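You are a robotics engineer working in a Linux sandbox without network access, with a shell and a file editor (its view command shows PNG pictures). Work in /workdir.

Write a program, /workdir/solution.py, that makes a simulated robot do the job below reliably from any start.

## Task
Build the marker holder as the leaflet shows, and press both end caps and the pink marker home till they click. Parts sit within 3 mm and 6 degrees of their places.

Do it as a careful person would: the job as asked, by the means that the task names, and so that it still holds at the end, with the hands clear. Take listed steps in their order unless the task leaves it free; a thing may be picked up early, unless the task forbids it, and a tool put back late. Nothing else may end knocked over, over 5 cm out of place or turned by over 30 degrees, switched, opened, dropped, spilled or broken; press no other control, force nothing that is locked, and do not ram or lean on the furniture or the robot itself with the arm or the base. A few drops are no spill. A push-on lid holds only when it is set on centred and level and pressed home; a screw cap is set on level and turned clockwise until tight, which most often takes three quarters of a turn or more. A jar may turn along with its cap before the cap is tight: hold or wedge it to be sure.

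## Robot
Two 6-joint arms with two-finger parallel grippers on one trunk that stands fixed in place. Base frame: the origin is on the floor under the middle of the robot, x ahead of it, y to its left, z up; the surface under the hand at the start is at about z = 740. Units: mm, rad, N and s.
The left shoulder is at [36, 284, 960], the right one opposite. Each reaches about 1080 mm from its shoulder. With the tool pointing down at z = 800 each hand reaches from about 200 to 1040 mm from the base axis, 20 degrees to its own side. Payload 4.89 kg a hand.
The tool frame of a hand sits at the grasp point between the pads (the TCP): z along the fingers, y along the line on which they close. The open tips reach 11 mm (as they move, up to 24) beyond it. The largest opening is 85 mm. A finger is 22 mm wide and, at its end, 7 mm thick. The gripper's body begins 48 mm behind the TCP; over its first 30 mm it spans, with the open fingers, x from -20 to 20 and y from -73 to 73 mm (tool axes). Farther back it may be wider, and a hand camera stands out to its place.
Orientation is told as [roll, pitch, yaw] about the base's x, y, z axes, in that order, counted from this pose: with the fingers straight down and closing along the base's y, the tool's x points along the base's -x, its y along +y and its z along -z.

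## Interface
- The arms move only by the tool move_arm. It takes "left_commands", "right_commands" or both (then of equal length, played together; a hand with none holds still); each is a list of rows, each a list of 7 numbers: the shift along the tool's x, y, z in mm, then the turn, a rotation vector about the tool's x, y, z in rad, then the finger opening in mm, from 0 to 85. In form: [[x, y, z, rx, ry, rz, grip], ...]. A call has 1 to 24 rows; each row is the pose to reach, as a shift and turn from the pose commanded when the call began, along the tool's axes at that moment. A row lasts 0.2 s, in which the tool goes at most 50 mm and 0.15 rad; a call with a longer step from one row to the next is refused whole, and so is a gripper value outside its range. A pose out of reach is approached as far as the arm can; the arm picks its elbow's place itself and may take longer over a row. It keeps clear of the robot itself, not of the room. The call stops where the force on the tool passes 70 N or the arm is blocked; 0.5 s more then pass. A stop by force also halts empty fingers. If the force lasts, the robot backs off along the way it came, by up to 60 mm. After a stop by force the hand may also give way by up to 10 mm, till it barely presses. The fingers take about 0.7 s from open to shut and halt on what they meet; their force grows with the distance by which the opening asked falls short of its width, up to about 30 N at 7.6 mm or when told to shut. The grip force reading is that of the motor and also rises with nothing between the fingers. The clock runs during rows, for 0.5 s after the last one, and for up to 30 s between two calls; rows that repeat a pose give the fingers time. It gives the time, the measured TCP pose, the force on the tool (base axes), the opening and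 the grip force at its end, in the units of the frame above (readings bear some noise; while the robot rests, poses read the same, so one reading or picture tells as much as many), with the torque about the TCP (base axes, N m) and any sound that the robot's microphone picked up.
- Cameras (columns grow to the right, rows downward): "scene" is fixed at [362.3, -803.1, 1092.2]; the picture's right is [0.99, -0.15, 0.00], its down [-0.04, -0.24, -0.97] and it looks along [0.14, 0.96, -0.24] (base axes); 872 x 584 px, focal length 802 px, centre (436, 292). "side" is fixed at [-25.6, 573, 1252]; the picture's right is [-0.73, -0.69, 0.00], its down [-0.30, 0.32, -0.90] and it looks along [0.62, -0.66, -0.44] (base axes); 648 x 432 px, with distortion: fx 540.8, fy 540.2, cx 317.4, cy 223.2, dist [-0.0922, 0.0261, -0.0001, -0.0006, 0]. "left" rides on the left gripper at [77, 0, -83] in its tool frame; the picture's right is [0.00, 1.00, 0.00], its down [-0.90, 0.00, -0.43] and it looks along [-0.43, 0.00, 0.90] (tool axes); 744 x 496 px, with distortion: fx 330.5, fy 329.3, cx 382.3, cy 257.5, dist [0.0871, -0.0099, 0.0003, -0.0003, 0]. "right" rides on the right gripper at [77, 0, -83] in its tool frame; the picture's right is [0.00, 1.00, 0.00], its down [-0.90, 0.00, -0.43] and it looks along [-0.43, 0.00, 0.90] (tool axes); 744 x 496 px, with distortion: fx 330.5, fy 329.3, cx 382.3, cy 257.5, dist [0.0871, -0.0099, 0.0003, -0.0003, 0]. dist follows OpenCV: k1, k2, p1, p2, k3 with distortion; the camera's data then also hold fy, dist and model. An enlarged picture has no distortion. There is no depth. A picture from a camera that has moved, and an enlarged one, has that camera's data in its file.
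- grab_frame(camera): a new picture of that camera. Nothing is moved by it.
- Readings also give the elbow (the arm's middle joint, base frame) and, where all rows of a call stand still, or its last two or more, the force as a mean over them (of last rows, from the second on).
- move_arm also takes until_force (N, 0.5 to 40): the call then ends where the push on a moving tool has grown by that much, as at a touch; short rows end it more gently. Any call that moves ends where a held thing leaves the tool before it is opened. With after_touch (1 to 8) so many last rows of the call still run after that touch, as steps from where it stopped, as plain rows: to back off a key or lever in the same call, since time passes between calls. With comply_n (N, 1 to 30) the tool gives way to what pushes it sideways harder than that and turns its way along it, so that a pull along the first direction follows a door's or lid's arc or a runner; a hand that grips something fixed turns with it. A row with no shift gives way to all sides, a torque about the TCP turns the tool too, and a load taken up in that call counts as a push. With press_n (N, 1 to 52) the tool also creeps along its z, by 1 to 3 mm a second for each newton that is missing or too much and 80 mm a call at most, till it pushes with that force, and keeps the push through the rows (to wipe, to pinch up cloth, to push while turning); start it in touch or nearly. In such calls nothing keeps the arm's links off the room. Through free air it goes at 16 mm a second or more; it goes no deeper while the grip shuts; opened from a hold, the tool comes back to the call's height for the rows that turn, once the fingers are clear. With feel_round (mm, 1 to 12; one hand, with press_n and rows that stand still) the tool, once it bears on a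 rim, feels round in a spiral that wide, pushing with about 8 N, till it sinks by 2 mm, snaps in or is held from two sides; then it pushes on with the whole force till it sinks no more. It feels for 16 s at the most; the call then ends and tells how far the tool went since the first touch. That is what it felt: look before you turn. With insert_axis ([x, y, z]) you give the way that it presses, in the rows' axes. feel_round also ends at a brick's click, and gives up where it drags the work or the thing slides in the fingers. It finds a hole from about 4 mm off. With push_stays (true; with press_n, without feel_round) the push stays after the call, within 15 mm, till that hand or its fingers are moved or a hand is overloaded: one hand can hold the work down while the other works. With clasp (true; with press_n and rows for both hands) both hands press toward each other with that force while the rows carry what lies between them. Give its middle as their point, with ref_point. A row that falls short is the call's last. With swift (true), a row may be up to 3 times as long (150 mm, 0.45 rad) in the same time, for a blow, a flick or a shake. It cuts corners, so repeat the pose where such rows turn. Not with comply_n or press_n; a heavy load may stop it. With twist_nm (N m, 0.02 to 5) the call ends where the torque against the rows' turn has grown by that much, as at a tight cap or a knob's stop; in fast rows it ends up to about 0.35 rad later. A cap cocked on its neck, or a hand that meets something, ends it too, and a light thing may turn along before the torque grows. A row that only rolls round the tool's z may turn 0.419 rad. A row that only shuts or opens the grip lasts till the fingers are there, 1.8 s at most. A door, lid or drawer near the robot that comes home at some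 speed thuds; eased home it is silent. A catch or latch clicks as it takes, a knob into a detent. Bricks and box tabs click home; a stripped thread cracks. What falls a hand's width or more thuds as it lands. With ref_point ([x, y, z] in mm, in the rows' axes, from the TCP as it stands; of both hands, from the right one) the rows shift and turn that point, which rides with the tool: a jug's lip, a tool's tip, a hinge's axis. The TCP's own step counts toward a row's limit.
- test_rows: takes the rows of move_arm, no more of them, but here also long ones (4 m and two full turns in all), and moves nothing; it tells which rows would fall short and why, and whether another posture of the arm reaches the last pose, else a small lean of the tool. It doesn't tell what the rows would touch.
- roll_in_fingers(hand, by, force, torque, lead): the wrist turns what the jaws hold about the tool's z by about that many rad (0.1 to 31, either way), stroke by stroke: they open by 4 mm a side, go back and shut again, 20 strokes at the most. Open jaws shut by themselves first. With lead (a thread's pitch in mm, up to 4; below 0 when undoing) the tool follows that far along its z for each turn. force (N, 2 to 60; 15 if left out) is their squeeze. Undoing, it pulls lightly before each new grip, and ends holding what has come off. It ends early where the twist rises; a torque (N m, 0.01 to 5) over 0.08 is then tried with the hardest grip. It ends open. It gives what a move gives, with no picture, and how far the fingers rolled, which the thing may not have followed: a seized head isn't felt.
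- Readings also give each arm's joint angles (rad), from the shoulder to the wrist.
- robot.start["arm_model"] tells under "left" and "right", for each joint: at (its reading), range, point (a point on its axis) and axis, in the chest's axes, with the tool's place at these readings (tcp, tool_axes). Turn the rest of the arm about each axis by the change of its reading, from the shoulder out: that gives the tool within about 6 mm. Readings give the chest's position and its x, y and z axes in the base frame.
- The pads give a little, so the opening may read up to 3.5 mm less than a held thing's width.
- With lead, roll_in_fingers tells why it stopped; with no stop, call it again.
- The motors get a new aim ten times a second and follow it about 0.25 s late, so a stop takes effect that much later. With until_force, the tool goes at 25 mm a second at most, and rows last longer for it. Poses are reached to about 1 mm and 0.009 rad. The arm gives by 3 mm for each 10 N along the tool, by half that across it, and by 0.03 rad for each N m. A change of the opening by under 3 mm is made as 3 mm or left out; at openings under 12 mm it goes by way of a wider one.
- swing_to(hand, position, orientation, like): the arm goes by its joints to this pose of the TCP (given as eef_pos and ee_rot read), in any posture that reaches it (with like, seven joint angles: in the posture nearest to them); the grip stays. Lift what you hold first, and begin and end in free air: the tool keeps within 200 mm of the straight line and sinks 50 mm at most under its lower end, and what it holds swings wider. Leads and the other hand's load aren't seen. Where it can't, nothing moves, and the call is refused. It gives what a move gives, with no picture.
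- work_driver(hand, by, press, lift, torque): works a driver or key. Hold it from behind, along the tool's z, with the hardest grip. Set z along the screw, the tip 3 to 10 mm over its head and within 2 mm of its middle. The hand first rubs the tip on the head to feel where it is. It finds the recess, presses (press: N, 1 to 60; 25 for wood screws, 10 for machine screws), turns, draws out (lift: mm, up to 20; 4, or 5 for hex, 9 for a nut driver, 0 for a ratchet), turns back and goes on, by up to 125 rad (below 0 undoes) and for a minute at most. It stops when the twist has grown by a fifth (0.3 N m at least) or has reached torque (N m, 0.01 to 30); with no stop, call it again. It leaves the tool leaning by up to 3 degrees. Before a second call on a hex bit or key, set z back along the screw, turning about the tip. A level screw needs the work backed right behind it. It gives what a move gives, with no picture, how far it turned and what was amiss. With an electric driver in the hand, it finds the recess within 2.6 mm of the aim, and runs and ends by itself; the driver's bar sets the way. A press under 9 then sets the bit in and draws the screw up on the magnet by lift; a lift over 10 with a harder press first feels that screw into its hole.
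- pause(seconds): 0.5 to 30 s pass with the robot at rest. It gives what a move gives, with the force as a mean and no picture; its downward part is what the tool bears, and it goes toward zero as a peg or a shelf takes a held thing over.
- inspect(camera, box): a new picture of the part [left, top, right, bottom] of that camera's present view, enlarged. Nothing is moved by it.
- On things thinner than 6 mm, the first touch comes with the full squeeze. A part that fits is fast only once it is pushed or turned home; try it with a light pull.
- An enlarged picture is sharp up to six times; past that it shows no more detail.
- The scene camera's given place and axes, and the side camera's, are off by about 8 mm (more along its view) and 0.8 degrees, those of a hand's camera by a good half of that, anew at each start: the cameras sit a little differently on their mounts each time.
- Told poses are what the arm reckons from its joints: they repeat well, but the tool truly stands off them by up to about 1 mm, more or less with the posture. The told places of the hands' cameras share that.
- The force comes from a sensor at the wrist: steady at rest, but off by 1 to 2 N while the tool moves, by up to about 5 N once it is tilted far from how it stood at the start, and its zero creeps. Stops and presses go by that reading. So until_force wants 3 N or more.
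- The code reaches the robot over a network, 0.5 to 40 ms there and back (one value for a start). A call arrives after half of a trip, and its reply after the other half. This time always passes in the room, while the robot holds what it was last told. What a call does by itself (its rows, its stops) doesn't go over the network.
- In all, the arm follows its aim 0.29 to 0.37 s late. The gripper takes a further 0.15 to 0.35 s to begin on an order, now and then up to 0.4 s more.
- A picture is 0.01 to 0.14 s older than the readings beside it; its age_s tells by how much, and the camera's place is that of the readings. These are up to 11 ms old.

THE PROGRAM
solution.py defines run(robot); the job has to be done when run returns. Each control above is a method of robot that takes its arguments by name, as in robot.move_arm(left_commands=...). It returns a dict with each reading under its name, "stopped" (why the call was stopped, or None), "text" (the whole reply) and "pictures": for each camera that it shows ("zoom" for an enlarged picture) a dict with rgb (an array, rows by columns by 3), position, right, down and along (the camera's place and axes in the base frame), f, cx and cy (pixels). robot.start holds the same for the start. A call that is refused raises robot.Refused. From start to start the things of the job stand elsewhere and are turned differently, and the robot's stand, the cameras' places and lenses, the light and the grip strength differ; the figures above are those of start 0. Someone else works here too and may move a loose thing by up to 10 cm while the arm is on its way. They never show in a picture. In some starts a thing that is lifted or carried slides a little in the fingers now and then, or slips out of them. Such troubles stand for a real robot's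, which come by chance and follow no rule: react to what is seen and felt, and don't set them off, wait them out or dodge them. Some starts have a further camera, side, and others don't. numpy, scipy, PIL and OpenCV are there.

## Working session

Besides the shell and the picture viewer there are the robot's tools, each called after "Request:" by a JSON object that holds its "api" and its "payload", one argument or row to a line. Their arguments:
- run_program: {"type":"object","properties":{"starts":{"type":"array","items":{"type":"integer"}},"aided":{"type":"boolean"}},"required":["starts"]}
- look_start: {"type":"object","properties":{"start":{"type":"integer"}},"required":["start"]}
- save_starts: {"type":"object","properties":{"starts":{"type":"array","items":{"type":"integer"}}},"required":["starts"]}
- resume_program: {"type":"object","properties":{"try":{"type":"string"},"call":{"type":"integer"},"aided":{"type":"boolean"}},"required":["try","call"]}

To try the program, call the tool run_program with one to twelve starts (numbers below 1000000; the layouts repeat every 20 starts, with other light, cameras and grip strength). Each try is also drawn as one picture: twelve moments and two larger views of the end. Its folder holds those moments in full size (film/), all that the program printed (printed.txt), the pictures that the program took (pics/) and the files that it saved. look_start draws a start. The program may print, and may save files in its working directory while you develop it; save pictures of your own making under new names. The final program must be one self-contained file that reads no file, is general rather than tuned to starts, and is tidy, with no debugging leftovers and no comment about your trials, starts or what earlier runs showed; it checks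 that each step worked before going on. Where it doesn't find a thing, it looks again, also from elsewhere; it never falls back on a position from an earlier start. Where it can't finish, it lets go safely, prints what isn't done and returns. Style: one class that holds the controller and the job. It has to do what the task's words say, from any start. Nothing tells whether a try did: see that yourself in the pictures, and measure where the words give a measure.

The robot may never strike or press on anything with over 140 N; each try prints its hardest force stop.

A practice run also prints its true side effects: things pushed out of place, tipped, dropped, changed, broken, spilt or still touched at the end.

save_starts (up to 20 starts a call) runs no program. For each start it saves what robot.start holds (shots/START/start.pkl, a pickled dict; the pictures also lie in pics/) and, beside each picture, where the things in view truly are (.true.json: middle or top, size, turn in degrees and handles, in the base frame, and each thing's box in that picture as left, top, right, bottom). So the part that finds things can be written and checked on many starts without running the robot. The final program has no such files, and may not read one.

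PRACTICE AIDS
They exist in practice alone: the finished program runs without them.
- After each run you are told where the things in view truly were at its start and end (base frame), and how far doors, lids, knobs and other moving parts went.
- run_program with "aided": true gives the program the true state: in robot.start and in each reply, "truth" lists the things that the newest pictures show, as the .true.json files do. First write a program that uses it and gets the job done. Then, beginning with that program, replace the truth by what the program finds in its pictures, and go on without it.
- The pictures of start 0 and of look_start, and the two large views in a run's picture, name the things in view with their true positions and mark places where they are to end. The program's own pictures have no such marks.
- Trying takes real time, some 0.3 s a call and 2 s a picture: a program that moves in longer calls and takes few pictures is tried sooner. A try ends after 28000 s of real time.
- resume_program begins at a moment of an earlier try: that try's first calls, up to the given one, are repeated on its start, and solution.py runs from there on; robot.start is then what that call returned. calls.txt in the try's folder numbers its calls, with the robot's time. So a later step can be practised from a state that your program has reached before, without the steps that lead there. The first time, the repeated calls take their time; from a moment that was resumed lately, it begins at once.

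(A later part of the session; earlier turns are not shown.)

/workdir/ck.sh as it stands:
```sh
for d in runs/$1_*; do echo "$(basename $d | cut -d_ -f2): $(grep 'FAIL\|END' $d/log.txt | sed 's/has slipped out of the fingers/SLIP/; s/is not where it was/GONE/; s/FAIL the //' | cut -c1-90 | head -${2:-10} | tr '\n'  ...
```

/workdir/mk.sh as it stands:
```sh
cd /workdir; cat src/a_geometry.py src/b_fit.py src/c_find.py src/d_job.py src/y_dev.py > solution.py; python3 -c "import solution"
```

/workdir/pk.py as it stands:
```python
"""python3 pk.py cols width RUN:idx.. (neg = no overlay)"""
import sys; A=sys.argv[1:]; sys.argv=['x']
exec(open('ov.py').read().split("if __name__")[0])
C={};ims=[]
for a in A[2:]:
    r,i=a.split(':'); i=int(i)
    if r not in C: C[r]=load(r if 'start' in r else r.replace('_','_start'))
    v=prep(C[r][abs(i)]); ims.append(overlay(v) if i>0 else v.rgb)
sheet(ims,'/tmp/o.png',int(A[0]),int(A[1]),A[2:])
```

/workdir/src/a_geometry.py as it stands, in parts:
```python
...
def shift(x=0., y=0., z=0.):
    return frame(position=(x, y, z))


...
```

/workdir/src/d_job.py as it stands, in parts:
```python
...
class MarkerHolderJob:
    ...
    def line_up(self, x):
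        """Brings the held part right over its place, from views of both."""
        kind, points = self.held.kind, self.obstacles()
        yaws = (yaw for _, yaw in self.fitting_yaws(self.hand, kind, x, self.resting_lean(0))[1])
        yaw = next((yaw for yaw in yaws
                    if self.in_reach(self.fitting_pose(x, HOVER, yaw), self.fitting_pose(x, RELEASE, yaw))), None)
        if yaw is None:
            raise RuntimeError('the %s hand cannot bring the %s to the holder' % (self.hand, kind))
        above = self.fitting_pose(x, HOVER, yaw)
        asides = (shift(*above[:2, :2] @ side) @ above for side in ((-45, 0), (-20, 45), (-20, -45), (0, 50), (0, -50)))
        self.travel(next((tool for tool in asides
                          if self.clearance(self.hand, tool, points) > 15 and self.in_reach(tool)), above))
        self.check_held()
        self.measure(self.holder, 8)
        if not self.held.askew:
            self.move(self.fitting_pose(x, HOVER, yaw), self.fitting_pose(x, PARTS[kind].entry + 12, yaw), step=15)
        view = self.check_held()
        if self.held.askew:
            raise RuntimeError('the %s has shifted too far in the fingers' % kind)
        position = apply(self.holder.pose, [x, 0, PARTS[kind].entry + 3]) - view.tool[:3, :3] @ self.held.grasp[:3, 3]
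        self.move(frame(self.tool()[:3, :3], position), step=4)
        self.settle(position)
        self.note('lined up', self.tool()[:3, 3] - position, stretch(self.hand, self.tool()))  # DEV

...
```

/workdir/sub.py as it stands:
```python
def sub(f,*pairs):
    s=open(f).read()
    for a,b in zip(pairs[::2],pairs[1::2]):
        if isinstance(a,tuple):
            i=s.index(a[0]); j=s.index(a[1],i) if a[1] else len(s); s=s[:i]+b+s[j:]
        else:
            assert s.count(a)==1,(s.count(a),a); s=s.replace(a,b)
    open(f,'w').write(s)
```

Request:
{"api": "run_program", "payload": {
  "starts": [220,221,222,223,224,226,244,304,317,330],
  "aided": false
}}

```text
start 220: the program ran to its end; ended at 341 s after 331 calls; force stops 0; side effects: none; picture: runs/033_start220/film.png
truly, at the start (base frame, mm): holder base middle [550.0, -17.0, 806.0], turned 113.0 degrees; coil spring middle [454.0, 73.0, 758.0], turned 29.0 degrees; coil spring middle [390.0, 106.0, 758.0], turned 61.0 degrees; blue carriage middle [489.0, 246.0, 752.0], turned -96.0 degrees; red bridge middle [603.0, -181.0, 745.0], turned -6.0 degrees; end cap middle [370.0, 62.0, 747.0], turned -17.0 degrees; end cap middle [569.0, -120.0, 747.0], turned 96.0 degrees; pink marker middle [590.0, 113.0, 808.0], turned -103.0 degrees; mailer leaflet middle [847.0, -530.0, 873.0], turned -90.0 degrees; brown mailer left lid wing middle [593.0, -436.0, 741.0], turned to 0.0 degrees (shut 90.0, open 0.0); brown mailer tuck flap middle [664.0, -530.0, 741.0], turned to -0.0 degrees (shut 90.0, open 0.0); sensor amplifier middle [598.0, -335.0, 748.0], turned -10.0 degrees; peg board middle [601.0, 161.0, 757.0], turned -103.0 degrees; brown mailer lid middle [593.0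, -530.0, 741.0], turned to -0.0 degrees (shut 90.0, open 0.0); brown mailer left back ear middle [517.0, -432.0, 741.0], turned to 0.0 degrees (shut 90.0, open 0.0); holder leaflet middle [821.0, 51.0, 873.0], turned -81.0 degrees
truly, at the end (base frame, mm): holder base middle [551.0, -17.0, 806.0], turned 113.0 degrees; coil spring middle [562.0, -45.0, 792.0], turned 12.0 degrees; coil spring middle [539.0, 10.0, 792.0], turned 37.0 degrees; blue carriage middle [551.0, -17.0, 822.0], turned 113.0 degrees; red bridge middle [551.0, -17.0, 857.0], turned -67.0 degrees; end cap middle [539.0, 11.0, 870.0], turned -17.0 degrees; end cap middle [562.0, -45.0, 870.0], turned 126.0 degrees; pink marker middle [551.0, -17.0, 874.0], turned -103.0 degrees; pinion middle [448.0, 560.0, 755.0], turned -90.0 degrees; brown mailer front wall middle [369.0, -530.0, 741.0], turned to 0.0 degrees (shut 90.0, open 0.0); brown mailer middle [444.0, -530.0, 741.0], turned -90.0 degrees; brown mailer left front ear middle [371.0, -432.0, 741.0], turned to -0.0 degrees (shut 90.0, open 0.0); brown mailer right front ear middle [371.0, -628.0, 741.0], turned to -0.0 degrees (shut 90.0, open 0.0); brown mailer left outer wall middle [444.0, -420.0, 741.0], turned to -0.0 degrees (shut 90.0, open 0.0); brown mailer right outer wall middle [444.0, -640.0, 741.0], turned to -0.0 degrees (shut 90.0, open 0.0); brown mailer back wall middle [519.0, -530.0, 741.0], turned to -0.0 degrees (shut 90.0, open 0.0)
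truly, parts that move: brown mailer left lid wing turns from 90 (shut) to 0 (open) degrees: 0 at the start, 0 to 0 on the way, 0 at the end; brown mailer tuck flap turns from 90 (shut) to 0 (open) degrees: -0 at the start, -0 to -0 on the way, -0 at the end; brown mailer lid turns from 90 (shut) to 0 (open) degrees: -0 at the start, -0 to -0 on the way, -0 at the end; brown mailer left back ear turns from 90 (shut) to 0 (open) degrees: 0 at the start, 0 to 0 on the way, 0 at the end; brown mailer front wall turns from 90 (shut) to 0 (open) degrees: 0 at the start, 0 to 0 on the way, 0 at the end; brown mailer left front ear turns from 90 (shut) to 0 (open) degrees: -0 at the start, -0 to -0 on the way, -0 at the end; brown mailer left outer wall turns from 90 (shut) to 0 (open) degrees: -0 at the start, -0 to -0 on the way, -0 at the end; brown mailer right outer wall turns from 90 (shut) to 0 (open) degrees: -0 at the start, -0 to -0 on the way, -0 at the end
The marker holder is built.

start 221: the program ran to its end; ended at 383 s after 384 calls; force stops 0; side effects: none; picture: runs/033_start221/film.png
truly, at the start (base frame, mm): holder base middle [482.0, -158.0, 806.0], turned -38.0 degrees; coil spring middle [524.0, 27.0, 758.0], turned 90.0 degrees; coil spring middle [533.0, 165.0, 758.0], turned 11.0 degrees; blue carriage middle [287.0, -22.0, 752.0], turned 106.0 degrees; red bridge middle [356.0, -242.0, 745.0], turned 83.0 degrees; end cap middle [393.0, -334.0, 747.0], turned 73.0 degrees; end cap middle [307.0, -311.0, 747.0], turned -172.0 degrees; pink marker middle [443.0, -9.0, 808.0], turned -99.0 degrees; sensor amplifier middle [498.0, -485.0, 748.0], turned -10.0 degrees; peg board middle [451.0, 39.0, 757.0], turned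 -99.0 degrees; mailer leaflet middle [747.0, -680.0, 873.0], turned -90.0 degrees; holder leaflet middle [700.0, -155.0, 873.0], turned -85.0 degrees; brown mailer left lid wing middle [494.0, -586.0, 741.0], turned to 0.0 degrees (shut 90.0, open 0.0); brown mailer tuck flap middle [564.0, -680.0, 741.0], turned to -0.0 degrees (shut 90.0, open 0.0); brown mailer left back ear middle [417.0, -582.0, 741.0], turned to 0.0 degrees (shut 90.0, open 0.0); brown mailer lid middle [493.0, -680.0, 741.0], turned to -0.0 degrees (shut 90.0, open 0.0)
truly, at the end (base frame, mm): holder base middle [483.0, -158.0, 806.0], turned -38.0 degrees; coil spring middle [507.0, -177.0, 792.0], turned 112.0 degrees; coil spring middle [459.0, -140.0, 792.0], turned 8.0 degrees; blue carriage middle [483.0, -158.0, 822.0], turned 142.0 degrees; red bridge middle [483.0, -158.0, 857.0], turned -38.0 degrees; end cap middle [506.0, -177.0, 870.0], turned 74.0 degrees; end cap middle [459.0, -139.0, 870.0], turned -127.0 degrees; pink marker middle [483.0, -158.0, 874.0], turned -99.0 degrees; brown mailer left inner wall middle [344.0, -508.0, 741.0], turned to -0.0 degrees (shut 90.0, open 0.0); brown mailer left wall top middle [344.0, -539.0, 741.0], turned to -0.0 degrees (shut 90.0, open 0.0); brown mailer left outer wall middle [344.0, -570.0, 741.0], turned to -0.0 degrees (shut 90.0, open 0.0); brown mailer left back ear middle [417.0, -582.0, 741.0], turned to 0.0 degrees (shut 90.0, open 0.0); sensor amplifier middle [498.0, -485.0, 748.0], turned -10.0 degrees; brown mailer left front ear middle [271.0, -582.0, 741.0], turned to -0.0 degrees (shut 90.0, open 0.0); brown mailer left lid wing middle [494.0, -586.0, 741.0], turned to 0.0 degrees (shut 90.0, open 0.0); brown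 mailer middle [344.0, -680.0, 741.0], turned -90.0 degrees
truly, parts that move: brown mailer left lid wing turns from 90 (shut) to 0 (open) degrees: 0 at the start, 0 to 0 on the way, 0 at the end; brown mailer tuck flap turns from 90 (shut) to 0 (open) degrees: -0 at the start, -0 to -0 on the way, -0 at the end; brown mailer left back ear turns from 90 (shut) to 0 (open) degrees: 0 at the start, 0 to 0 on the way, 0 at the end; brown mailer lid turns from 90 (shut) to 0 (open) degrees: -0 at the start, -0 to -0 on the way, -0 at the end; brown mailer left inner wall turns from 90 (shut) to 0 (open) degrees: -0 at the start, -0 to -0 on the way, -0 at the end; brown mailer left wall top turns from 90 (shut) to 0 (open) degrees: -0 at the start, -0 to -0 on the way, -0 at the end; brown mailer left outer wall turns from 90 (shut) to 0 (open) degrees: -0 at the start, -0 to -0 on the way, -0 at the end; brown mailer back wall turns from 90 (shut) to 0 (open) degrees: -0 at the start, -0 to -0 on the way, -0 at the end
The marker holder is built.

start 222: the program ran to its end; ended at 321 s after 322 calls; force stops 0; side effects: none; picture: runs/033_start222/film.png
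truly, at the start (base frame, mm): holder base middle [515.0, 38.0, 806.0], turned -65.0 degrees; coil spring middle [352.0, -9.0, 758.0], turned -68.0 degrees; coil spring middle [478.0, 151.0, 758.0], turned 79.0 degrees; blue carriage middle [440.0, 223.0, 752.0], turned -16.0 degrees; red bridge middle [387.0, -111.0, 745.0], turned 177.0 degrees; end cap middle [483.0, -91.0, 747.0], turned 35.0 degrees; end cap middle [456.0, -196.0, 747.0], turned -163.0 degrees; pink marker middle [537.0, 221.0, 808.0], turned -124.0 degrees; peg board middle [564.0, 262.0, 757.0], turned -124.0 degrees; holder leaflet middle [724.0, -81.0, 873.0], turned -85.0 degrees; sensor amplifier middle [548.0, -335.0, 748.0], turned -10.0 degrees; brown mailer left inner wall middle [394.0, -358.0, 741.0], turned to -0.0 degrees (shut 90.0, open 0.0); brown mailer left wall top middle [394.0, -389.0, 741.0], turned to -0.0 degrees (shut 90.0, open 0.0); brown mailer left lid wing middle [543.0, -436.0, 741.0], turned to 0.0 degrees (shut 90.0, open 0.0); brown mailer left back ear middle [467.0, -432.0, 741.0], turned to 0.0 degrees (shut 90.0, open 0.0); scrap tray middle [518.0, 500.0, 754.0], turned -90.0 degrees
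truly, at the end (base frame, mm): holder base middle [515.0, 38.0, 806.0], turned -65.0 degrees; coil spring middle [503.0, 66.0, 792.0], turned -104.0 degrees; coil spring middle [528.0, 11.0, 792.0], turned 7.0 degrees; blue carriage middle [516.0, 38.0, 822.0], turned -65.0 degrees; red bridge middle [516.0, 38.0, 857.0], turned 115.0 degrees; end cap middle [528.0, 11.0, 870.0], turned 35.0 degrees; end cap middle [503.0, 66.0, 870.0], turned -163.0 degrees; pink marker middle [516.0, 38.0, 874.0], turned -124.0 degrees; pinion middle [398.0, 560.0, 755.0], turned -90.0 degrees; brown mailer middle [394.0, -530.0, 741.0], turned -90.0 degrees; brown mailer front wall middle [319.0, -530.0, 741.0], turned to 0.0 degrees (shut 90.0, open 0.0); brown mailer back wall middle [469.0, -530.0, 741.0], turned to -0.0 degrees (shut 90.0, open 0.0); brown mailer left outer wall middle [394.0, -420.0, 741.0], turned to -0.0 degrees (shut 90.0, open 0.0); brown mailer left front ear middle [321.0, -432.0, 741.0], turned to -0.0 degrees (shut 90.0, open 0.0); brown mailer right outer wall middle [394.0, -640.0, 741.0], turned to -0.0 degrees (shut 90.0, open 0.0); brown mailer right front ear middle [321.0, -628.0, 741.0], turned to -0.0 degrees (shut 90.0, open 0.0)
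truly, parts that move: brown mailer left inner wall turns from 90 (shut) to 0 (open) degrees: -0 at the start, -0 to -0 on the way, -0 at the end; brown mailer left wall top turns from 90 (shut) to 0 (open) degrees: -0 at the start, -0 to -0 on the way, -0 at the end; brown mailer left lid wing turns from 90 (shut) to 0 (open) degrees: 0 at the start, 0 to 0 on the way, 0 at the end; brown mailer left back ear turns from 90 (shut) to 0 (open) degrees: 0 at the start, 0 to 0 on the way, 0 at the end; brown mailer front wall turns from 90 (shut) to 0 (open) degrees: 0 at the start, 0 to 0 on the way, 0 at the end; brown mailer back wall turns from 90 (shut) to 0 (open) degrees: -0 at the start, -0 to -0 on the way, -0 at the end; brown mailer left outer wall turns from 90 (shut) to 0 (open) degrees: -0 at the start, -0 to -0 on the way, -0 at the end; brown mailer left front ear turns from 90 (shut) to 0 (open) degrees: -0 at the start, -0 to -0 on the way, -0 at the end
The marker holder is built.

start 223: the program ran to its end; ended at 380 s after 387 calls; force stops 0; side effects: none; picture: runs/033_start223/film.png
truly, at the start (base frame, mm): holder base middle [590.0, -213.0, 806.0], turned 39.0 degrees; coil spring middle [635.0, 11.0, 758.0], turned -147.0 degrees; coil spring middle [759.0, 169.0, 767.0], turned -126.0 degrees; blue carriage middle [621.0, 207.0, 752.0], turned 141.0 degrees; red bridge middle [645.0, -43.0, 745.0], turned 169.0 degrees; end cap middle [737.0, -112.0, 747.0], turned -59.0 degrees; end cap middle [722.0, -156.0, 747.0], turned 130.0 degrees; pink marker middle [713.0, 70.0, 808.0], turned -109.0 degrees; brown mailer left inner wall middle [544.0, -408.0, 741.0], turned to -0.0 degrees (shut 90.0, open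 0.0); brown mailer left wall top middle [544.0, -438.0, 741.0], turned to -0.0 degrees (shut 90.0, open 0.0); brown mailer left outer wall middle [544.0, -470.0, 741.0], turned to -0.0 degrees (shut 90.0, open 0.0); brown mailer left front ear middle [471.0, -482.0, 741.0], turned to -0.0 degrees (shut 90.0, open 0.0); brown mailer left back ear middle [617.0, -482.0, 741.0], turned to 0.0 degrees (shut 90.0, open 0.0); sensor amplifier middle [698.0, -385.0, 748.0], turned -10.0 degrees; brown mailer left lid wing middle [693.0, -486.0, 741.0], turned to 0.0 degrees (shut 90.0, open 0.0); brown mailer middle [544.0, -580.0, 741.0], turned -90.0 degrees
truly, at the end (base frame, mm): holder base middle [590.0, -213.0, 806.0], turned 39.0 degrees; coil spring middle [614.0, -194.0, 792.0], turned -144.0 degrees; coil spring middle [568.0, -232.0, 792.0], turned -147.0 degrees; blue carriage middle [591.0, -213.0, 822.0], turned -141.0 degrees; red bridge middle [590.0, -213.0, 857.0], turned -141.0 degrees; end cap middle [567.0, -232.0, 870.0], turned -60.0 degrees; end cap middle [614.0, -194.0, 870.0], turned 85.0 degrees; pink marker middle [591.0, -213.0, 874.0], turned -110.0 degrees; brown mailer left front ear middle [471.0, -482.0, 741.0], turned to -0.0 degrees (shut 90.0, open 0.0); brown mailer front wall middle [470.0, -580.0, 741.0], turned to 0.0 degrees (shut 90.0, open 0.0); pinion middle [548.0, 510.0, 755.0], turned -90.0 degrees; brown mailer left outer wall middle [544.0, -470.0, 741.0], turned to -0.0 degrees (shut 90.0, open 0.0); brown mailer middle [544.0, -580.0, 741.0], turned -90.0 degrees; brown mailer left wall top middle [544.0, -438.0, 741.0], turned to -0.0 degrees (shut 90.0, open 0.0); brown mailer right front ear middle [471.0, -678.0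, 741.0], turned to -0.0 degrees (shut 90.0, open 0.0); brown mailer left inner wall middle [544.0, -408.0, 741.0], turned to -0.0 degrees (shut 90.0, open 0.0)
truly, parts that move: brown mailer left inner wall turns from 90 (shut) to 0 (open) degrees: -0 at the start, -0 to -0 on the way, -0 at the end; brown mailer left wall top turns from 90 (shut) to 0 (open) degrees: -0 at the start, -0 to -0 on the way, -0 at the end; brown mailer left outer wall turns from 90 (shut) to 0 (open) degrees: -0 at the start, -0 to -0 on the way, -0 at the end; brown mailer left front ear turns from 90 (shut) to 0 (open) degrees: -0 at the start, -0 to -0 on the way, -0 at the end; brown mailer left back ear turns from 90 (shut) to 0 (open) degrees: 0 at the start, 0 to 0 on the way, 0 at the end; brown mailer left lid wing turns from 90 (shut) to 0 (open) degrees: 0 at the start, 0 to 0 on the way, 0 at the end; brown mailer front wall turns from 90 (shut) to 0 (open) degrees: 0 at the start, 0 to 0 on the way, 0 at the end; brown mailer right front ear turns from 90 (shut) to 0 (open) degrees: -0 at the start, -0 to -0 on the way, -0 at the end
The marker holder is built.

start 224: the program ran to its end; ended at 420 s after 402 calls; force stops 0; side effects: none; picture: runs/033_start224/film.png
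truly, at the start (base frame, mm): holder base middle [755.0, 116.0, 806.0], turned -84.0 degrees; coil spring middle [935.0, -99.0, 758.0], turned -85.0 degrees; coil spring middle [818.0, 224.0, 758.0], turned 101.0 degrees; blue carriage middle [755.0, -45.0, 752.0], turned -159.0 degrees; red bridge middle [863.0, -138.0, 745.0], turned -33.0 degrees; end cap middle [921.0, 221.0, 747.0], turned 70.0 degrees; end cap middle [896.0, -225.0, 747.0], turned -62.0 degrees; pink marker middle [868.0, 148.0, 808.0], turned -90.0 degrees; pinion middle [748.0, 510.0, 755.0], turned -90.0 degrees; brown mailer left inner wall middle [744.0, -408.0, 741.0], turned to -0.0 degrees (shut 90.0, open 0.0); peg board middle [868.0, 197.0, 757.0], turned -90.0 degrees; brown mailer left wall top middle [744.0, -439.0, 741.0], turned to -0.0 degrees (shut 90.0, open 0.0); scrap tray middle [868.0, 450.0, 754.0], turned -90.0 degrees; brown mailer left front ear middle [671.0, -482.0, 741.0], turned to -0.0 degrees (shut 90.0, open 0.0); brown mailer left outer wall middle [744.0, -470.0, 741.0], turned to -0.0 degrees (shut 90.0, open 0.0); sensor amplifier middle [898.0, -385.0, 748.0], turned -10.0 degrees
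truly, at the end (base frame, mm): holder base middle [756.0, 116.0, 806.0], turned -84.0 degrees; coil spring middle [752.0, 146.0, 792.0], turned -94.0 degrees; coil spring middle [758.0, 86.0, 792.0], turned 71.0 degrees; blue carriage middle [756.0, 116.0, 822.0], turned 96.0 degrees; red bridge middle [756.0, 116.0, 857.0], turned 96.0 degrees; end cap middle [759.0, 87.0, 870.0], turned 71.0 degrees; end cap middle [753.0, 146.0, 870.0], turned -32.0 degrees; pink marker middle [756.0, 116.0, 874.0], turned -90.0 degrees
truly, parts that move: brown mailer left inner wall turns from 90 (shut) to 0 (open) degrees: -0 at the start, -0 to -0 on the way, -0 at the end; brown mailer left wall top turns from 90 (shut) to 0 (open) degrees: -0 at the start, -0 to -0 on the way, -0 at the end; brown mailer left front ear turns from 90 (shut) to 0 (open) degrees: -0 at the start, -0 to -0 on the way, -0 at the end; brown mailer left outer wall turns from 90 (shut) to 0 (open) degrees: -0 at the start, -0 to -0 on the way, -0 at the end; brown mailer front wall turns from 90 (shut) to 0 (open) degrees: 0 at the start, 0 to 0 on the way, 0 at the end; brown mailer left lid wing turns from 90 (shut) to 0 (open) degrees: 0 at the start, 0 to 0 on the way, 0 at the end; brown mailer left back ear turns from 90 (shut) to 0 (open) degrees: 0 at the start, 0 to 0 on the way, 0 at the end; brown mailer tuck flap turns from 90 (shut) to 0 (open) degrees: -0 at the start, -0 to -0 on the way, -0 at the end
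The marker holder is built.

start 226: the program ran to its end; ended at 335 s after 333 calls; force stops 0; side effects: none; picture: runs/033_start226/film.png
truly, at the start (base frame, mm): holder base middle [336.0, -82.0, 806.0], turned 25.0 degrees; coil spring middle [484.0, 21.0, 758.0], turned 95.0 degrees; coil spring middle [538.0, 80.0, 758.0], turned 120.0 degrees; blue carriage middle [312.0, 183.0, 752.0], turned -23.0 degrees; red bridge middle [471.0, -28.0, 745.0], turned -16.0 degrees; end cap middle [572.0, 138.0, 747.0], turned -6.0 degrees; end cap middle [462.0, -176.0, 747.0], turned 1.0 degrees; pink marker middle [413.0, 94.0, 808.0], turned -121.0 degrees; mailer leaflet middle [747.0, -580.0, 873.0], turned -90.0 degrees; sensor amplifier middle [498.0, -385.0, 748.0], turned -10.0 degrees; brown mailer left lid wing middle [493.0, -486.0, 741.0], turned to 0.0 degrees (shut 90.0, open 0.0); brown mailer tuck flap middle [564.0, -580.0, 741.0], turned to -0.0 degrees (shut 90.0, open 0.0); peg board middle [439.0, 136.0, 757.0], turned -121.0 degrees; brown mailer lid middle [493.0, -580.0, 741.0], turned to -0.0 degrees (shut 90.0, open 0.0); holder leaflet middle [722.0, 37.0, 873.0], turned -82.0 degrees; brown mailer left back ear middle [417.0, -482.0, 741.0], turned to 0.0 degrees (shut 90.0, open 0.0)
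truly, at the end (base frame, mm): holder base middle [336.0, -82.0, 806.0], turned 25.0 degrees; coil spring middle [363.0, -69.0, 792.0], turned 106.0 degrees; coil spring middle [309.0, -95.0, 792.0], turned 112.0 degrees; blue carriage middle [336.0, -82.0, 822.0], turned 25.0 degrees; red bridge middle [336.0, -82.0, 857.0], turned 26.0 degrees; end cap middle [309.0, -95.0, 870.0], turned -1.0 degrees; end cap middle [363.0, -69.0, 870.0], turned 1.0 degrees; pink marker middle [336.0, -82.0, 874.0], turned -121.0 degrees; pinion middle [348.0, 510.0, 755.0], turned -90.0 degrees; brown mailer left back ear middle [417.0, -482.0, 741.0], turned to 0.0 degrees (shut 90.0, open 0.0); brown mailer left outer wall middle [344.0, -470.0, 741.0], turned to -0.0 degrees (shut 90.0, open 0.0); brown mailer middle [344.0, -580.0, 741.0], turned -90.0 degrees; brown mailer back wall middle [419.0, -580.0, 741.0], turned to -0.0 degrees (shut 90.0, open 0.0); brown mailer left wall top middle [344.0, -439.0, 741.0], turned to -0.0 degrees (shut 90.0, open 0.0); scrap tray middle [468.0, 450.0, 754.0], turned -90.0 degrees; gripper body middle [437.0, 650.0, 770.0], turned -90.0 degrees
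truly, parts that move: brown mailer left lid wing turns from 90 (shut) to 0 (open) degrees: 0 at the start, 0 to 0 on the way, 0 at the end; brown mailer tuck flap turns from 90 (shut) to 0 (open) degrees: -0 at the start, -0 to -0 on the way, -0 at the end; brown mailer lid turns from 90 (shut) to 0 (open) degrees: -0 at the start, -0 to -0 on the way, -0 at the end; brown mailer left back ear turns from 90 (shut) to 0 (open) degrees: 0 at the start, 0 to 0 on the way, 0 at the end; brown mailer left outer wall turns from 90 (shut) to 0 (open) degrees: -0 at the start, -0 to -0 on the way, -0 at the end; brown mailer back wall turns from 90 (shut) to 0 (open) degrees: -0 at the start, -0 to -0 on the way, -0 at the end; brown mailer left wall top turns from 90 (shut) to 0 (open) degrees: -0 at the start, -0 to -0 on the way, -0 at the end; brown mailer left front ear turns from 90 (shut) to 0 (open) degrees: -0 at the start, -0 to -0 on the way, -0 at the end
The marker holder is built.

start 244: the program ran to its end; ended at 1448 s after 1452 calls; force stops 0; side effects: pn carriage on the floor; picture: runs/033_start244/film.png
truly, at the start (base frame, mm): holder base middle [755.0, 116.0, 806.0], turned -84.0 degrees; coil spring middle [935.0, -99.0, 758.0], turned -85.0 degrees; coil spring middle [818.0, 224.0, 758.0], turned 101.0 degrees; blue carriage middle [755.0, -45.0, 752.0], turned -159.0 degrees; red bridge middle [863.0, -138.0, 745.0], turned -33.0 degrees; end cap middle [921.0, 221.0, 747.0], turned 70.0 degrees; end cap middle [896.0, -225.0, 747.0], turned -62.0 degrees; pink marker middle [868.0, 148.0, 808.0], turned -90.0 degrees; peg board middle [868.0, 197.0, 757.0], turned -90.0 degrees; pinion middle [748.0, 510.0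, 755.0], turned -90.0 degrees; scrap tray middle [868.0, 450.0, 754.0], turned -90.0 degrees; brown mailer left inner wall middle [744.0, -408.0, 741.0], turned to -0.0 degrees (shut 90.0, open 0.0); brown mailer left front ear middle [671.0, -482.0, 741.0], turned to -0.0 degrees (shut 90.0, open 0.0); brown mailer left wall top middle [744.0, -439.0, 741.0], turned to -0.0 degrees (shut 90.0, open 0.0); brown mailer left outer wall middle [744.0, -470.0, 741.0], turned to -0.0 degrees (shut 90.0, open 0.0)
truly, at the end (base frame, mm): holder base middle [755.0, 116.0, 806.0], turned -84.0 degrees; coil spring middle [752.0, 147.0, 792.0], turned -98.0 degrees; coil spring middle [759.0, 87.0, 792.0], turned 160.0 degrees; blue carriage middle [580.0, 140.0, 13.0], turned 128.0 degrees; red bridge middle [863.0, -138.0, 745.0], turned -33.0 degrees; end cap middle [921.0, 221.0, 747.0], turned 70.0 degrees; end cap middle [896.0, -225.0, 747.0], turned -62.0 degrees; pink marker middle [868.0, 148.0, 808.0], turned -90.0 degrees; brown mailer left front ear middle [671.0, -482.0, 741.0], turned to -0.0 degrees (shut 90.0, open 0.0); brown mailer front wall middle [669.0, -580.0, 741.0], turned to 0.0 degrees (shut 90.0, open 0.0)
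truly, parts that move: brown mailer left inner wall turns from 90 (shut) to 0 (open) degrees: -0 at the start, -0 to -0 on the way, -0 at the end; brown mailer left front ear turns from 90 (shut) to 0 (open) degrees: -0 at the start, -0 to -0 on the way, -0 at the end; brown mailer left wall top turns from 90 (shut) to 0 (open) degrees: -0 at the start, -0 to -0 on the way, -0 at the end; brown mailer left outer wall turns from 90 (shut) to 0 (open) degrees: -0 at the start, -0 to -0 on the way, -0 at the end; brown mailer front wall turns from 90 (shut) to 0 (open) degrees: 0 at the start, 0 to 0 on the way, 0 at the end; brown mailer left lid wing turns from 90 (shut) to 0 (open) degrees: 0 at the start, 0 to 0 on the way, 0 at the end; brown mailer left back ear turns from 90 (shut) to 0 (open) degrees: 0 at the start, 0 to 0 on the way, 0 at the end; brown mailer tuck flap turns from 90 (shut) to 0 (open) degrees: -0 at the start, -0 to -0 on the way, -0 at the end
Setback: the carriage is not where it was
Setback: the carriage has slipped out of the fingers
Setback: the carriage has slipped out of the fingers
Setback: the carriage is not where it was
Setback: the carriage is not where it was
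Setback: the carriage is not where it was
Setback: the carriage is not where it was
Setback: the carriage is not where it was
Setback: the carriage is not where it was
Setback: the carriage is not where it was
Setback: the carriage is not where it was
Setback: the carriage is not where it was
Setback: the carriage is not where it was
Setback: the carriage is not where it was
Setback: the carriage is not where it was
Setback: the carriage is not where it was
Setback: the carriage is not where it was
Setback: the carriage is not where it was
Setback: the carriage is not where it was
Setback: the carriage is not where it was
Setback: the carriage is not where it was
Setback: the carriage is not where it was
Setback: the carriage is not where it was
Setback: the carriage is not where it was
Setback: the carriage is not where it was
Setback: the carriage cannot be found
Setback: the carriage is not where it was
Setback: the carriage is not where it was
Setback: the carriage is not where it was
Setback: the carriage is not where it was
Setback: the carriage is not where it was
Setback: the carriage is not where it was
Setback: the carriage is not where it was
Setback: the carriage is not where it was
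Not done: carriage not fitted, bridge not fitted, cap not fitted, cap not fitted, marker not fitted

start 304: the program ran to its end; ended at 712 s after 683 calls; force stops 0; side effects: none; picture: runs/033_start304/film.png
truly, at the start (base frame, mm): holder base middle [755.0, 116.0, 806.0], turned -84.0 degrees; coil spring middle [935.0, -99.0, 758.0], turned -85.0 degrees; coil spring middle [818.0, 224.0, 758.0], turned 101.0 degrees; blue carriage middle [755.0, -45.0, 752.0], turned -159.0 degrees; red bridge middle [863.0, -138.0, 745.0], turned -33.0 degrees; end cap middle [921.0, 221.0, 747.0], turned 70.0 degrees; end cap middle [896.0, -225.0, 747.0], turned -62.0 degrees; pink marker middle [868.0, 148.0, 808.0], turned -90.0 degrees; brown mailer left inner wall middle [744.0, -408.0, 741.0], turned to -0.0 degrees (shut 90.0, open 0.0)
truly, at the end (base frame, mm): holder base middle [756.0, 116.0, 806.0], turned -84.0 degrees; coil spring middle [753.0, 146.0, 792.0], turned -117.0 degrees; coil spring middle [759.0, 87.0, 792.0], turned 159.0 degrees; blue carriage middle [756.0, 116.0, 822.0], turned 96.0 degrees; red bridge middle [756.0, 116.0, 857.0], turned -85.0 degrees; end cap middle [759.0, 87.0, 870.0], turned 71.0 degrees; end cap middle [752.0, 146.0, 870.0], turned 6.0 degrees; pink marker middle [756.0, 116.0, 874.0], turned -102.0 degrees; brown mailer left front ear middle [671.0, -482.0, 741.0], turned to -0.0 degrees (shut 90.0, open 0.0); brown mailer front wall middle [669.0, -580.0, 741.0], turned to 0.0 degrees (shut 90.0, open 0.0)
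truly, parts that move: brown mailer left inner wall turns from 90 (shut) to 0 (open) degrees: -0 at the start, -0 to -0 on the way, -0 at the end; brown mailer left front ear turns from 90 (shut) to 0 (open) degrees: -0 at the start, -0 to -0 on the way, -0 at the end; brown mailer front wall turns from 90 (shut) to 0 (open) degrees: 0 at the start, 0 to 0 on the way, 0 at the end; brown mailer left wall top turns from 90 (shut) to 0 (open) degrees: -0 at the start, -0 to -0 on the way, -0 at the end; brown mailer left lid wing turns from 90 (shut) to 0 (open) degrees: 0 at the start, 0 to 0 on the way, 0 at the end; brown mailer left back ear turns from 90 (shut) to 0 (open) degrees: 0 at the start, 0 to 0 on the way, 0 at the end; brown mailer left outer wall turns from 90 (shut) to 0 (open) degrees: -0 at the start, -0 to -0 on the way, -0 at the end; brown mailer tuck flap turns from 90 (shut) to 0 (open) degrees: -0 at the start, -0 to -0 on the way, -0 at the end
Setback: the spring has slipped out of the fingers
Setback: the carriage is not where it was
Setback: the bridge has slipped out of the fingers
Setback: the cap has slipped out of the fingers
The marker holder is built.

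start 317: the program ran to its end; ended at 413 s after 401 calls; force stops 0; side effects: none; picture: runs/033_start317/film.png
truly, at the start (base frame, mm): holder base middle [805.0, 5.0, 806.0], turned -96.0 degrees; coil spring middle [733.0, 126.0, 758.0], turned 86.0 degrees; coil spring middle [892.0, 145.0, 758.0], turned -99.0 degrees; blue carriage middle [645.0, 153.0, 752.0], turned 71.0 degrees; red bridge middle [737.0, -177.0, 745.0], turned -82.0 degrees; end cap middle [785.0, 112.0, 747.0], turned 98.0 degrees; end cap middle [674.0, -169.0, 747.0], turned 27.0 degrees; pink marker middle [837.0, 232.0, 808.0], turned -112.0 degrees; brown mailer left inner wall middle [694.0, -358.0, 741.0], turned to -0.0 degrees (shut 90.0, open 0.0); brown mailer left front ear middle [621.0, -432.0, 741.0], turned to -0.0 degrees (shut 90.0, open 0.0); brown mailer left wall top middle [694.0, -388.0, 741.0], turned to -0.0 degrees (shut 90.0, open 0.0); brown mailer left outer wall middle [694.0, -420.0, 741.0], turned to -0.0 degrees (shut 90.0, open 0.0); brown mailer left back ear middle [767.0, -431.0, 741.0], turned to 0.0 degrees (shut 90.0, open 0.0); brown mailer front wall middle [620.0, -530.0, 741.0], turned to 0.0 degrees (shut 90.0, open 0.0); brown mailer middle [694.0, -530.0, 741.0], turned -90.0 degrees; sensor amplifier middle [848.0, -335.0, 748.0], turned -10.0 degrees
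truly, at the end (base frame, mm): holder base middle [805.0, 5.0, 806.0], turned -96.0 degrees; coil spring middle [808.0, 34.0, 792.0], turned 26.0 degrees; coil spring middle [802.0, -25.0, 792.0], turned -154.0 degrees; blue carriage middle [805.0, 5.0, 822.0], turned 84.0 degrees; red bridge middle [805.0, 5.0, 857.0], turned 83.0 degrees; end cap middle [808.0, 35.0, 870.0], turned 110.0 degrees; end cap middle [802.0, -25.0, 870.0], turned 27.0 degrees; pink marker middle [805.0, 5.0, 874.0], turned -112.0 degrees; brown mailer front wall middle [620.0, -530.0, 741.0], turned to 0.0 degrees (shut 90.0, open 0.0); brown mailer left front ear middle [621.0, -432.0, 741.0], turned to -0.0 degrees (shut 90.0, open 0.0); brown mailer right front ear middle [621.0, -628.0, 741.0], turned to -0.0 degrees (shut 90.0, open 0.0)
truly, parts that move: brown mailer left inner wall turns from 90 (shut) to 0 (open) degrees: -0 at the start, -0 to -0 on the way, -0 at the end; brown mailer left front ear turns from 90 (shut) to 0 (open) degrees: -0 at the start, -0 to -0 on the way, -0 at the end; brown mailer left wall top turns from 90 (shut) to 0 (open) degrees: -0 at the start, -0 to -0 on the way, -0 at the end; brown mailer left outer wall turns from 90 (shut) to 0 (open) degrees: -0 at the start, -0 to -0 on the way, -0 at the end; brown mailer left back ear turns from 90 (shut) to 0 (open) degrees: 0 at the start, 0 to 0 on the way, 0 at the end; brown mailer front wall turns from 90 (shut) to 0 (open) degrees: 0 at the start, 0 to 0 on the way, 0 at the end; brown mailer right front ear turns from 90 (shut) to 0 (open) degrees: -0 at the start, -0 to -0 on the way, -0 at the end; brown mailer left lid wing turns from 90 (shut) to 0 (open) degrees: 0 at the start, 0 to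 0 on the way, 0 at the end
The marker holder is built.

start 330: the program ran to its end; ended at 348 s after 336 calls; force stops 0; side effects: none; picture: runs/033_start330/film.png
truly, at the start (base frame, mm): holder base middle [395.0, -7.0, 806.0], turned -5.0 degrees; coil spring middle [497.0, 147.0, 758.0], turned 104.0 degrees; coil spring middle [482.0, 72.0, 758.0], turned 89.0 degrees; blue carriage middle [573.0, 94.0, 752.0], turned -111.0 degrees; red bridge middle [419.0, -194.0, 745.0], turned 177.0 degrees; end cap middle [528.0, -30.0, 747.0], turned 59.0 degrees; end cap middle [598.0, -161.0, 747.0], turned 65.0 degrees; pink marker middle [515.0, 220.0, 808.0], turned -90.0 degrees; sensor amplifier middle [598.0, -335.0, 748.0], turned -10.0 degrees; peg board middle [515.0, 269.0, 757.0], turned -90.0 degrees; brown mailer left lid wing middle [593.0, -436.0, 741.0], turned to 0.0 degrees (shut 90.0, open 0.0); mailer leaflet middle [847.0, -530.0, 873.0], turned -90.0 degrees; brown mailer left back ear middle [517.0, -432.0, 741.0], turned to 0.0 degrees (shut 90.0, open 0.0); brown mailer tuck flap middle [664.0, -530.0, 741.0], turned to -0.0 degrees (shut 90.0, open 0.0); brown mailer lid middle [593.0, -530.0, 741.0], turned to -0.0 degrees (shut 90.0, open 0.0); holder leaflet middle [819.0, -21.0, 873.0], turned -93.0 degrees
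truly, at the end (base frame, mm): holder base middle [395.0, -7.0, 806.0], turned -5.0 degrees; coil spring middle [365.0, -5.0, 792.0], turned 70.0 degrees; coil spring middle [425.0, -10.0, 792.0], turned 88.0 degrees; blue carriage middle [396.0, -7.0, 822.0], turned 175.0 degrees; red bridge middle [396.0, -7.0, 857.0], turned 175.0 degrees; end cap middle [425.0, -10.0, 870.0], turned 34.0 degrees; end cap middle [366.0, -4.0, 870.0], turned 65.0 degrees; pink marker middle [396.0, -7.0, 874.0], turned -90.0 degrees; pinion middle [448.0, 560.0, 755.0], turned -90.0 degrees; brown mailer front wall middle [370.0, -530.0, 741.0], turned to 0.0 degrees (shut 90.0, open 0.0); brown mailer middle [444.0, -530.0, 741.0], turned -90.0 degrees; brown mailer left front ear middle [371.0, -432.0, 741.0], turned to -0.0 degrees (shut 90.0, open 0.0); brown mailer right front ear middle [371.0, -628.0, 741.0], turned to -0.0 degrees (shut 90.0, open 0.0); brown mailer left outer wall middle [444.0, -420.0, 741.0], turned to -0.0 degrees (shut 90.0, open 0.0); brown mailer right outer wall middle [444.0, -640.0, 741.0], turned to -0.0 degrees (shut 90.0, open 0.0); brown mailer back wall middle [519.0, -530.0, 741.0], turned to -0.0 degrees (shut 90.0, open 0.0)
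truly, parts that move: brown mailer left lid wing turns from 90 (shut) to 0 (open) degrees: 0 at the start, 0 to 0 on the way, 0 at the end; brown mailer left back ear turns from 90 (shut) to 0 (open) degrees: 0 at the start, 0 to 0 on the way, 0 at the end; brown mailer tuck flap turns from 90 (shut) to 0 (open) degrees: -0 at the start, -0 to -0 on the way, -0 at the end; brown mailer lid turns from 90 (shut) to 0 (open) degrees: -0 at the start, -0 to -0 on the way, -0 at the end; brown mailer front wall turns from 90 (shut) to 0 (open) degrees: 0 at the start, 0 to 0 on the way, 0 at the end; brown mailer left front ear turns from 90 (shut) to 0 (open) degrees: -0 at the start, -0 to -0 on the way, -0 at the end; brown mailer right front ear turns from 90 (shut) to 0 (open) degrees: -0 at the start, -0 to -0 on the way, -0 at the end; brown mailer left outer wall turns from 90 (shut) to 0 (open) degrees: -0 at the start, -0 to -0 on the way, -0 at the end
The marker holder is built.
```

```bash
cd /workdir; n=$(grep -n "plan carriage" runs/033_start244/log.txt | head -1 | cut -d: -f1); sed -n "$n,+48p" runs/033_start244/log.txt | cut -c1-170; sh ck.sh 033 5 | cut -c1-330
```

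```text
207 plan carriage left 0 0.37 -1.47 1.24 
214 measure carriage [755.84 -44.41 740.04] [-0.03 -0.21 0.08] 0.85 #92
216 measure carriage [755.8 -44.36 740.09] [-0.04 0.05 0.05] 0.0 #93
216 FAIL the carriage is not where it was [756.04 -44.7 815.14] 
225 scan ['carriage'] [753.53 -44.78 1048.92] #94
225 recognise carriage [735.08 -100.4 740.08] up 1.0 [0.83 0.34 0.85] dark True  #95
237 first carriage #96
239 recognise carriage [734.2 -100.97 740.13] up 1.0 [0.95 0.17 0.93] dark True  #97
239 patch [731.99 -99.75 754.46]  #98
248 plan carriage left 0 0.42 -1.47 2.57 
254 measure carriage [735.18 -100.47 740.19] [0.98 0.49 0.06] 0.97 #99
257 measure carriage [735.07 -100.27 740.29] [-0.1 0.2 0.09] 0.97 #100
259 measure carriage [735.11 -100.24 740.36] [0.04 0.03 0.07] 0.97 #101
262 in hand carriage [-0.01 -0.07 0.1] [-0.13 -2.25 2.73] [0.94] 26.0  #102
263  stopped stopped in row 5 (left hand): the held thing left the tool; the commanded pose is now the [734.59 -99.81 811.02] 
263 FAIL the carriage has slipped out of the fingers [734.59 -99.81 811.02] 
273 scan ['carriage', 'bridge'] [676.44 -99.82 1033.63] #103
273 recognise carriage [742.66 -125.66 753.08] up -0.0 [0.24 0.89 0.26] dark True  #104
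273 recognise bridge [864.51 -137.11 739.92] up 1.0 [0.94 0.28] dark True  #105
287 first carriage #106
289 recognise carriage [741.73 -126.79 753.28] up 0.0 [0.2 0.72 0.22] dark True  #107
289 patch [741.49 -139.22 761.02]  #108
289 rearrange carriage right -1.17 -0.91 0.66 0.54 
295 measure carriage [741.46 -126.39 753.36] [-0.27 0.4 0.08] 0.73 #109
298 measure carriage [741.76 -127.05 753.39] [0.3 -0.66 0.04] 0.72 #110
301 measure carriage [741.7 -126.98 753.33] [-0.06 0.07 -0.07] 0.72 #111
303 in hand carriage [-0.11 -0.12 0.18] [0.78 2.54 -2.32] [0.85] 80.1  #112
304 in hand carriage [-0.01 -0.03 -0.38] [0.16 -12.81 -0.44] [0.93] 80.1  #113
312 in hand carriage [0.07 -0.03 -0.09] [0.38 -5.54 -0.8] [0.94] 80.1  #114
318  stopped stopped in row 9 (right hand): the force on the tool changed by as much as was asked; the [895.3 0.18 757.64] 
318 put down carriage [899.9 0.06 741.56] [-0. -0. 1.] [0.06 0.05 1.13] 
326 first carriage #115
327 recognise carriage [900.85 -0.01 740.09] up 1.0 [0.99 0.17 0.97] dark True  #116
327 patch None  #117
327 plan carriage right 0.36 1.57 1.67 7.66 
334 measure carriage [901.25 0.16 740.07] [0.4 0.17 -0.02] 0.99 #118
336 measure carriage [901.05 0.2 740.07] [-0.2 0.04 -0.] 0.99 #119
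339 measure carriage [900.95 0.07 740.19] [-0.1 -0.12 0.12] 0.95 #120
341 in hand carriage [0.02 -0.21 -0.1] [-0.35 -3.31 -1.39] [0.86] 26.0  #121
347  stopped stopped in row 17 (right hand): the held thing left the tool; the commanded pose is now th [709.58 123.31 931.6] 
347 FAIL the carriage has slipped out of the fingers [709.58 123.31 931.6] 
354 measure holder [755.44 116.6 740.15] [0.07 0.53 -0.06] 0.81 #122
354 sits carriage [-0.01 -0.02 0.12] [0.12] #123
359 scan ['carriage', 'marker'] [650.8 130.64 1033.83] #124
359 rejected carriage [889.31 -360.5 749.02] up 1.0 [0.31 0.28 0.23 0.23 0.32 0.19] dark True  #125
359 recognise marker [868.22 147.77 749.] up 1.0 [0.68 0.21 0.55 0.24] dark True  #126
371 scan ['carriage'] [689.66 134.44 1060.03] #127
371 rejected carriage [901.99 -364.99 752.99] up -0.0 [0.21 0.28 0.29 0.21 0.31 0.13] dark True  #128
376 scan ['carriage'] [530.09 170.05 1059.23] #129
start220: 341 END 7 [] ; lowers 8
start221: 383 END 7 [] ; lowers 7
start222: 321 END 7 [] ; lowers 7
start223: 380 END 7 [] ; lowers 7
start224: 420 END 7 [] ; lowers 7
start226: 335 END 7 [] ; lowers 8
start244: 216 carriage GONE [756.04 -44.7 815.14] ;263 carriage SLIP [734.59 -99.81 811.02] ;347 carriage SLIP [709.58 123.31 931.6] ;384 carriage GONE [535.4 255.5 846.37] ;403 carriage GONE [541.45 -141.7 846.71] ; lowers 2
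start304: 181 spring SLIP [804.71 95.65 946.56] ;339 carriage GONE [754.93 -43.01 815.1] ;417 bridge SLIP [719.28 -86.02 924.1] ;541 cap SLIP [845.62 -59.56 926.36] ;712 END 7 [] ; lowers 7
start317: 413 END 7 [] ; lowers 7
start330: 348 END 7 [] ; lowers 7
```

```bash
cd /workdir && grep -n " 34[0-9]\.[0-9]" runs/033_start244/calls.txt | cut -c1-260 | head -8; ls runs/033_start244 runs/033_start244/film | head -30; grep -B2 "slipped" runs/033_start304/log.txt | cut -c1-130; python3 pk.py 2 600 033_244:-124 033_244:-127
```

```text
344:344 340.9 s move_arm
345:345 340.9 s inspect
346:346 342.6 s move_arm
347:347 342.7 s test_rows
348:348 342.7 s test_rows
349:349 342.8 s test_rows
350:350 346.7 s move_arm
351:351 349.2 s pause
runs/033_start244:
calls.txt
film
film.png
log.txt
pics
printed.txt
solution.py
views.pkl

runs/033_start244/film:
00_0s.png
01_41s.png
02_94s.png
03_143s.png
04_231s.png
05_327s.png
06_509s.png
07_699s.png
08_866s.png
09_1016s.png
10_1250s.png
11_1448s.png
176 in hand spring [-0. 0.03 -0.03] [0.05 -0.04 -0.03] [0.66] 12.9  #84
181  stopped stopped in row 11 (right hand): the held thing left the tool; the commanded pose is now th [804.71 95.65 946.56] 
181 FAIL the spring has slipped out of the fingers [804.71 95.65 946.56] 
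--
412 in hand bridge [-0.08 0.25 0.2] [-0.12 -3.95 -1.82] [0.9] 28.1  #141
417  stopped stopped in row 12 (right hand): the held thing left the tool; the commanded pose is now th [719.28 -86.02 924.1] 
417 FAIL the bridge has slipped out of the fingers [719.28 -86.02 924.1] 
--
536 in hand cap [-0. 0.28 0.13] [-0.02 -0.01 0.] [0.78] 14.1  #173
541  stopped stopped in row 10 (right hand): the held thing left the tool; the commanded pose is now th [845.62 -59.56 926.36] 
541 FAIL the cap has slipped out of the fingers [845.62 -59.56 926.36] 
```

View /tmp/o.png

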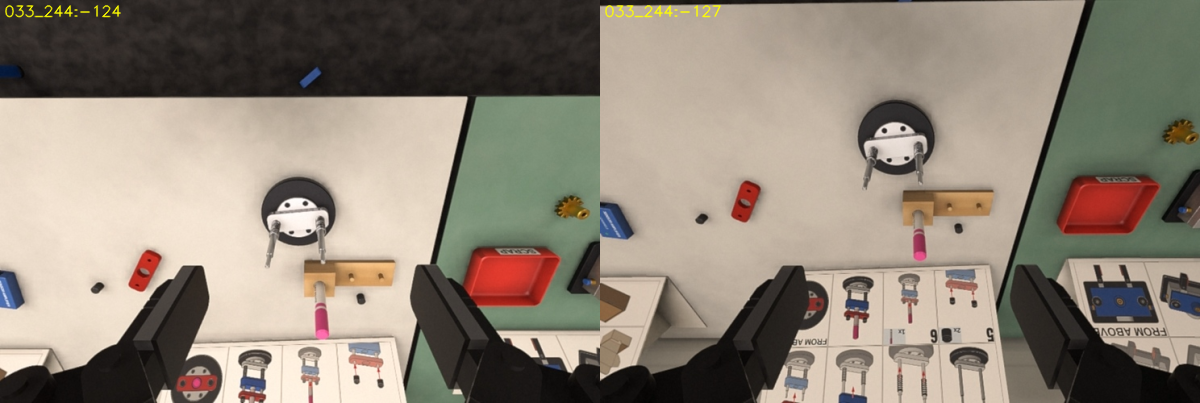

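```bash
cd /workdir && python3 - <<'EOF'
from sub import sub
sub('src/d_job.py',
'''        asides = (shift(*above[:2, :2] @ side) @ above for side in ((-45, 0), (-20, 45), (-20, -45), (0, 50), (0, -50)))
''','''        ways = np.array([(-45, 0), (-20, 45), (-20, -45), (0, 50), (0, -50)]) @ above[:2, :2].T
        toward_table_edge = ways[:, 0] < -25
        asides = (shift(*way) @ above for way in ways[np.argsort(toward_table_edge, kind='stable')])
''')
EOF
sh mk.sh
```

```text
(no output)
```

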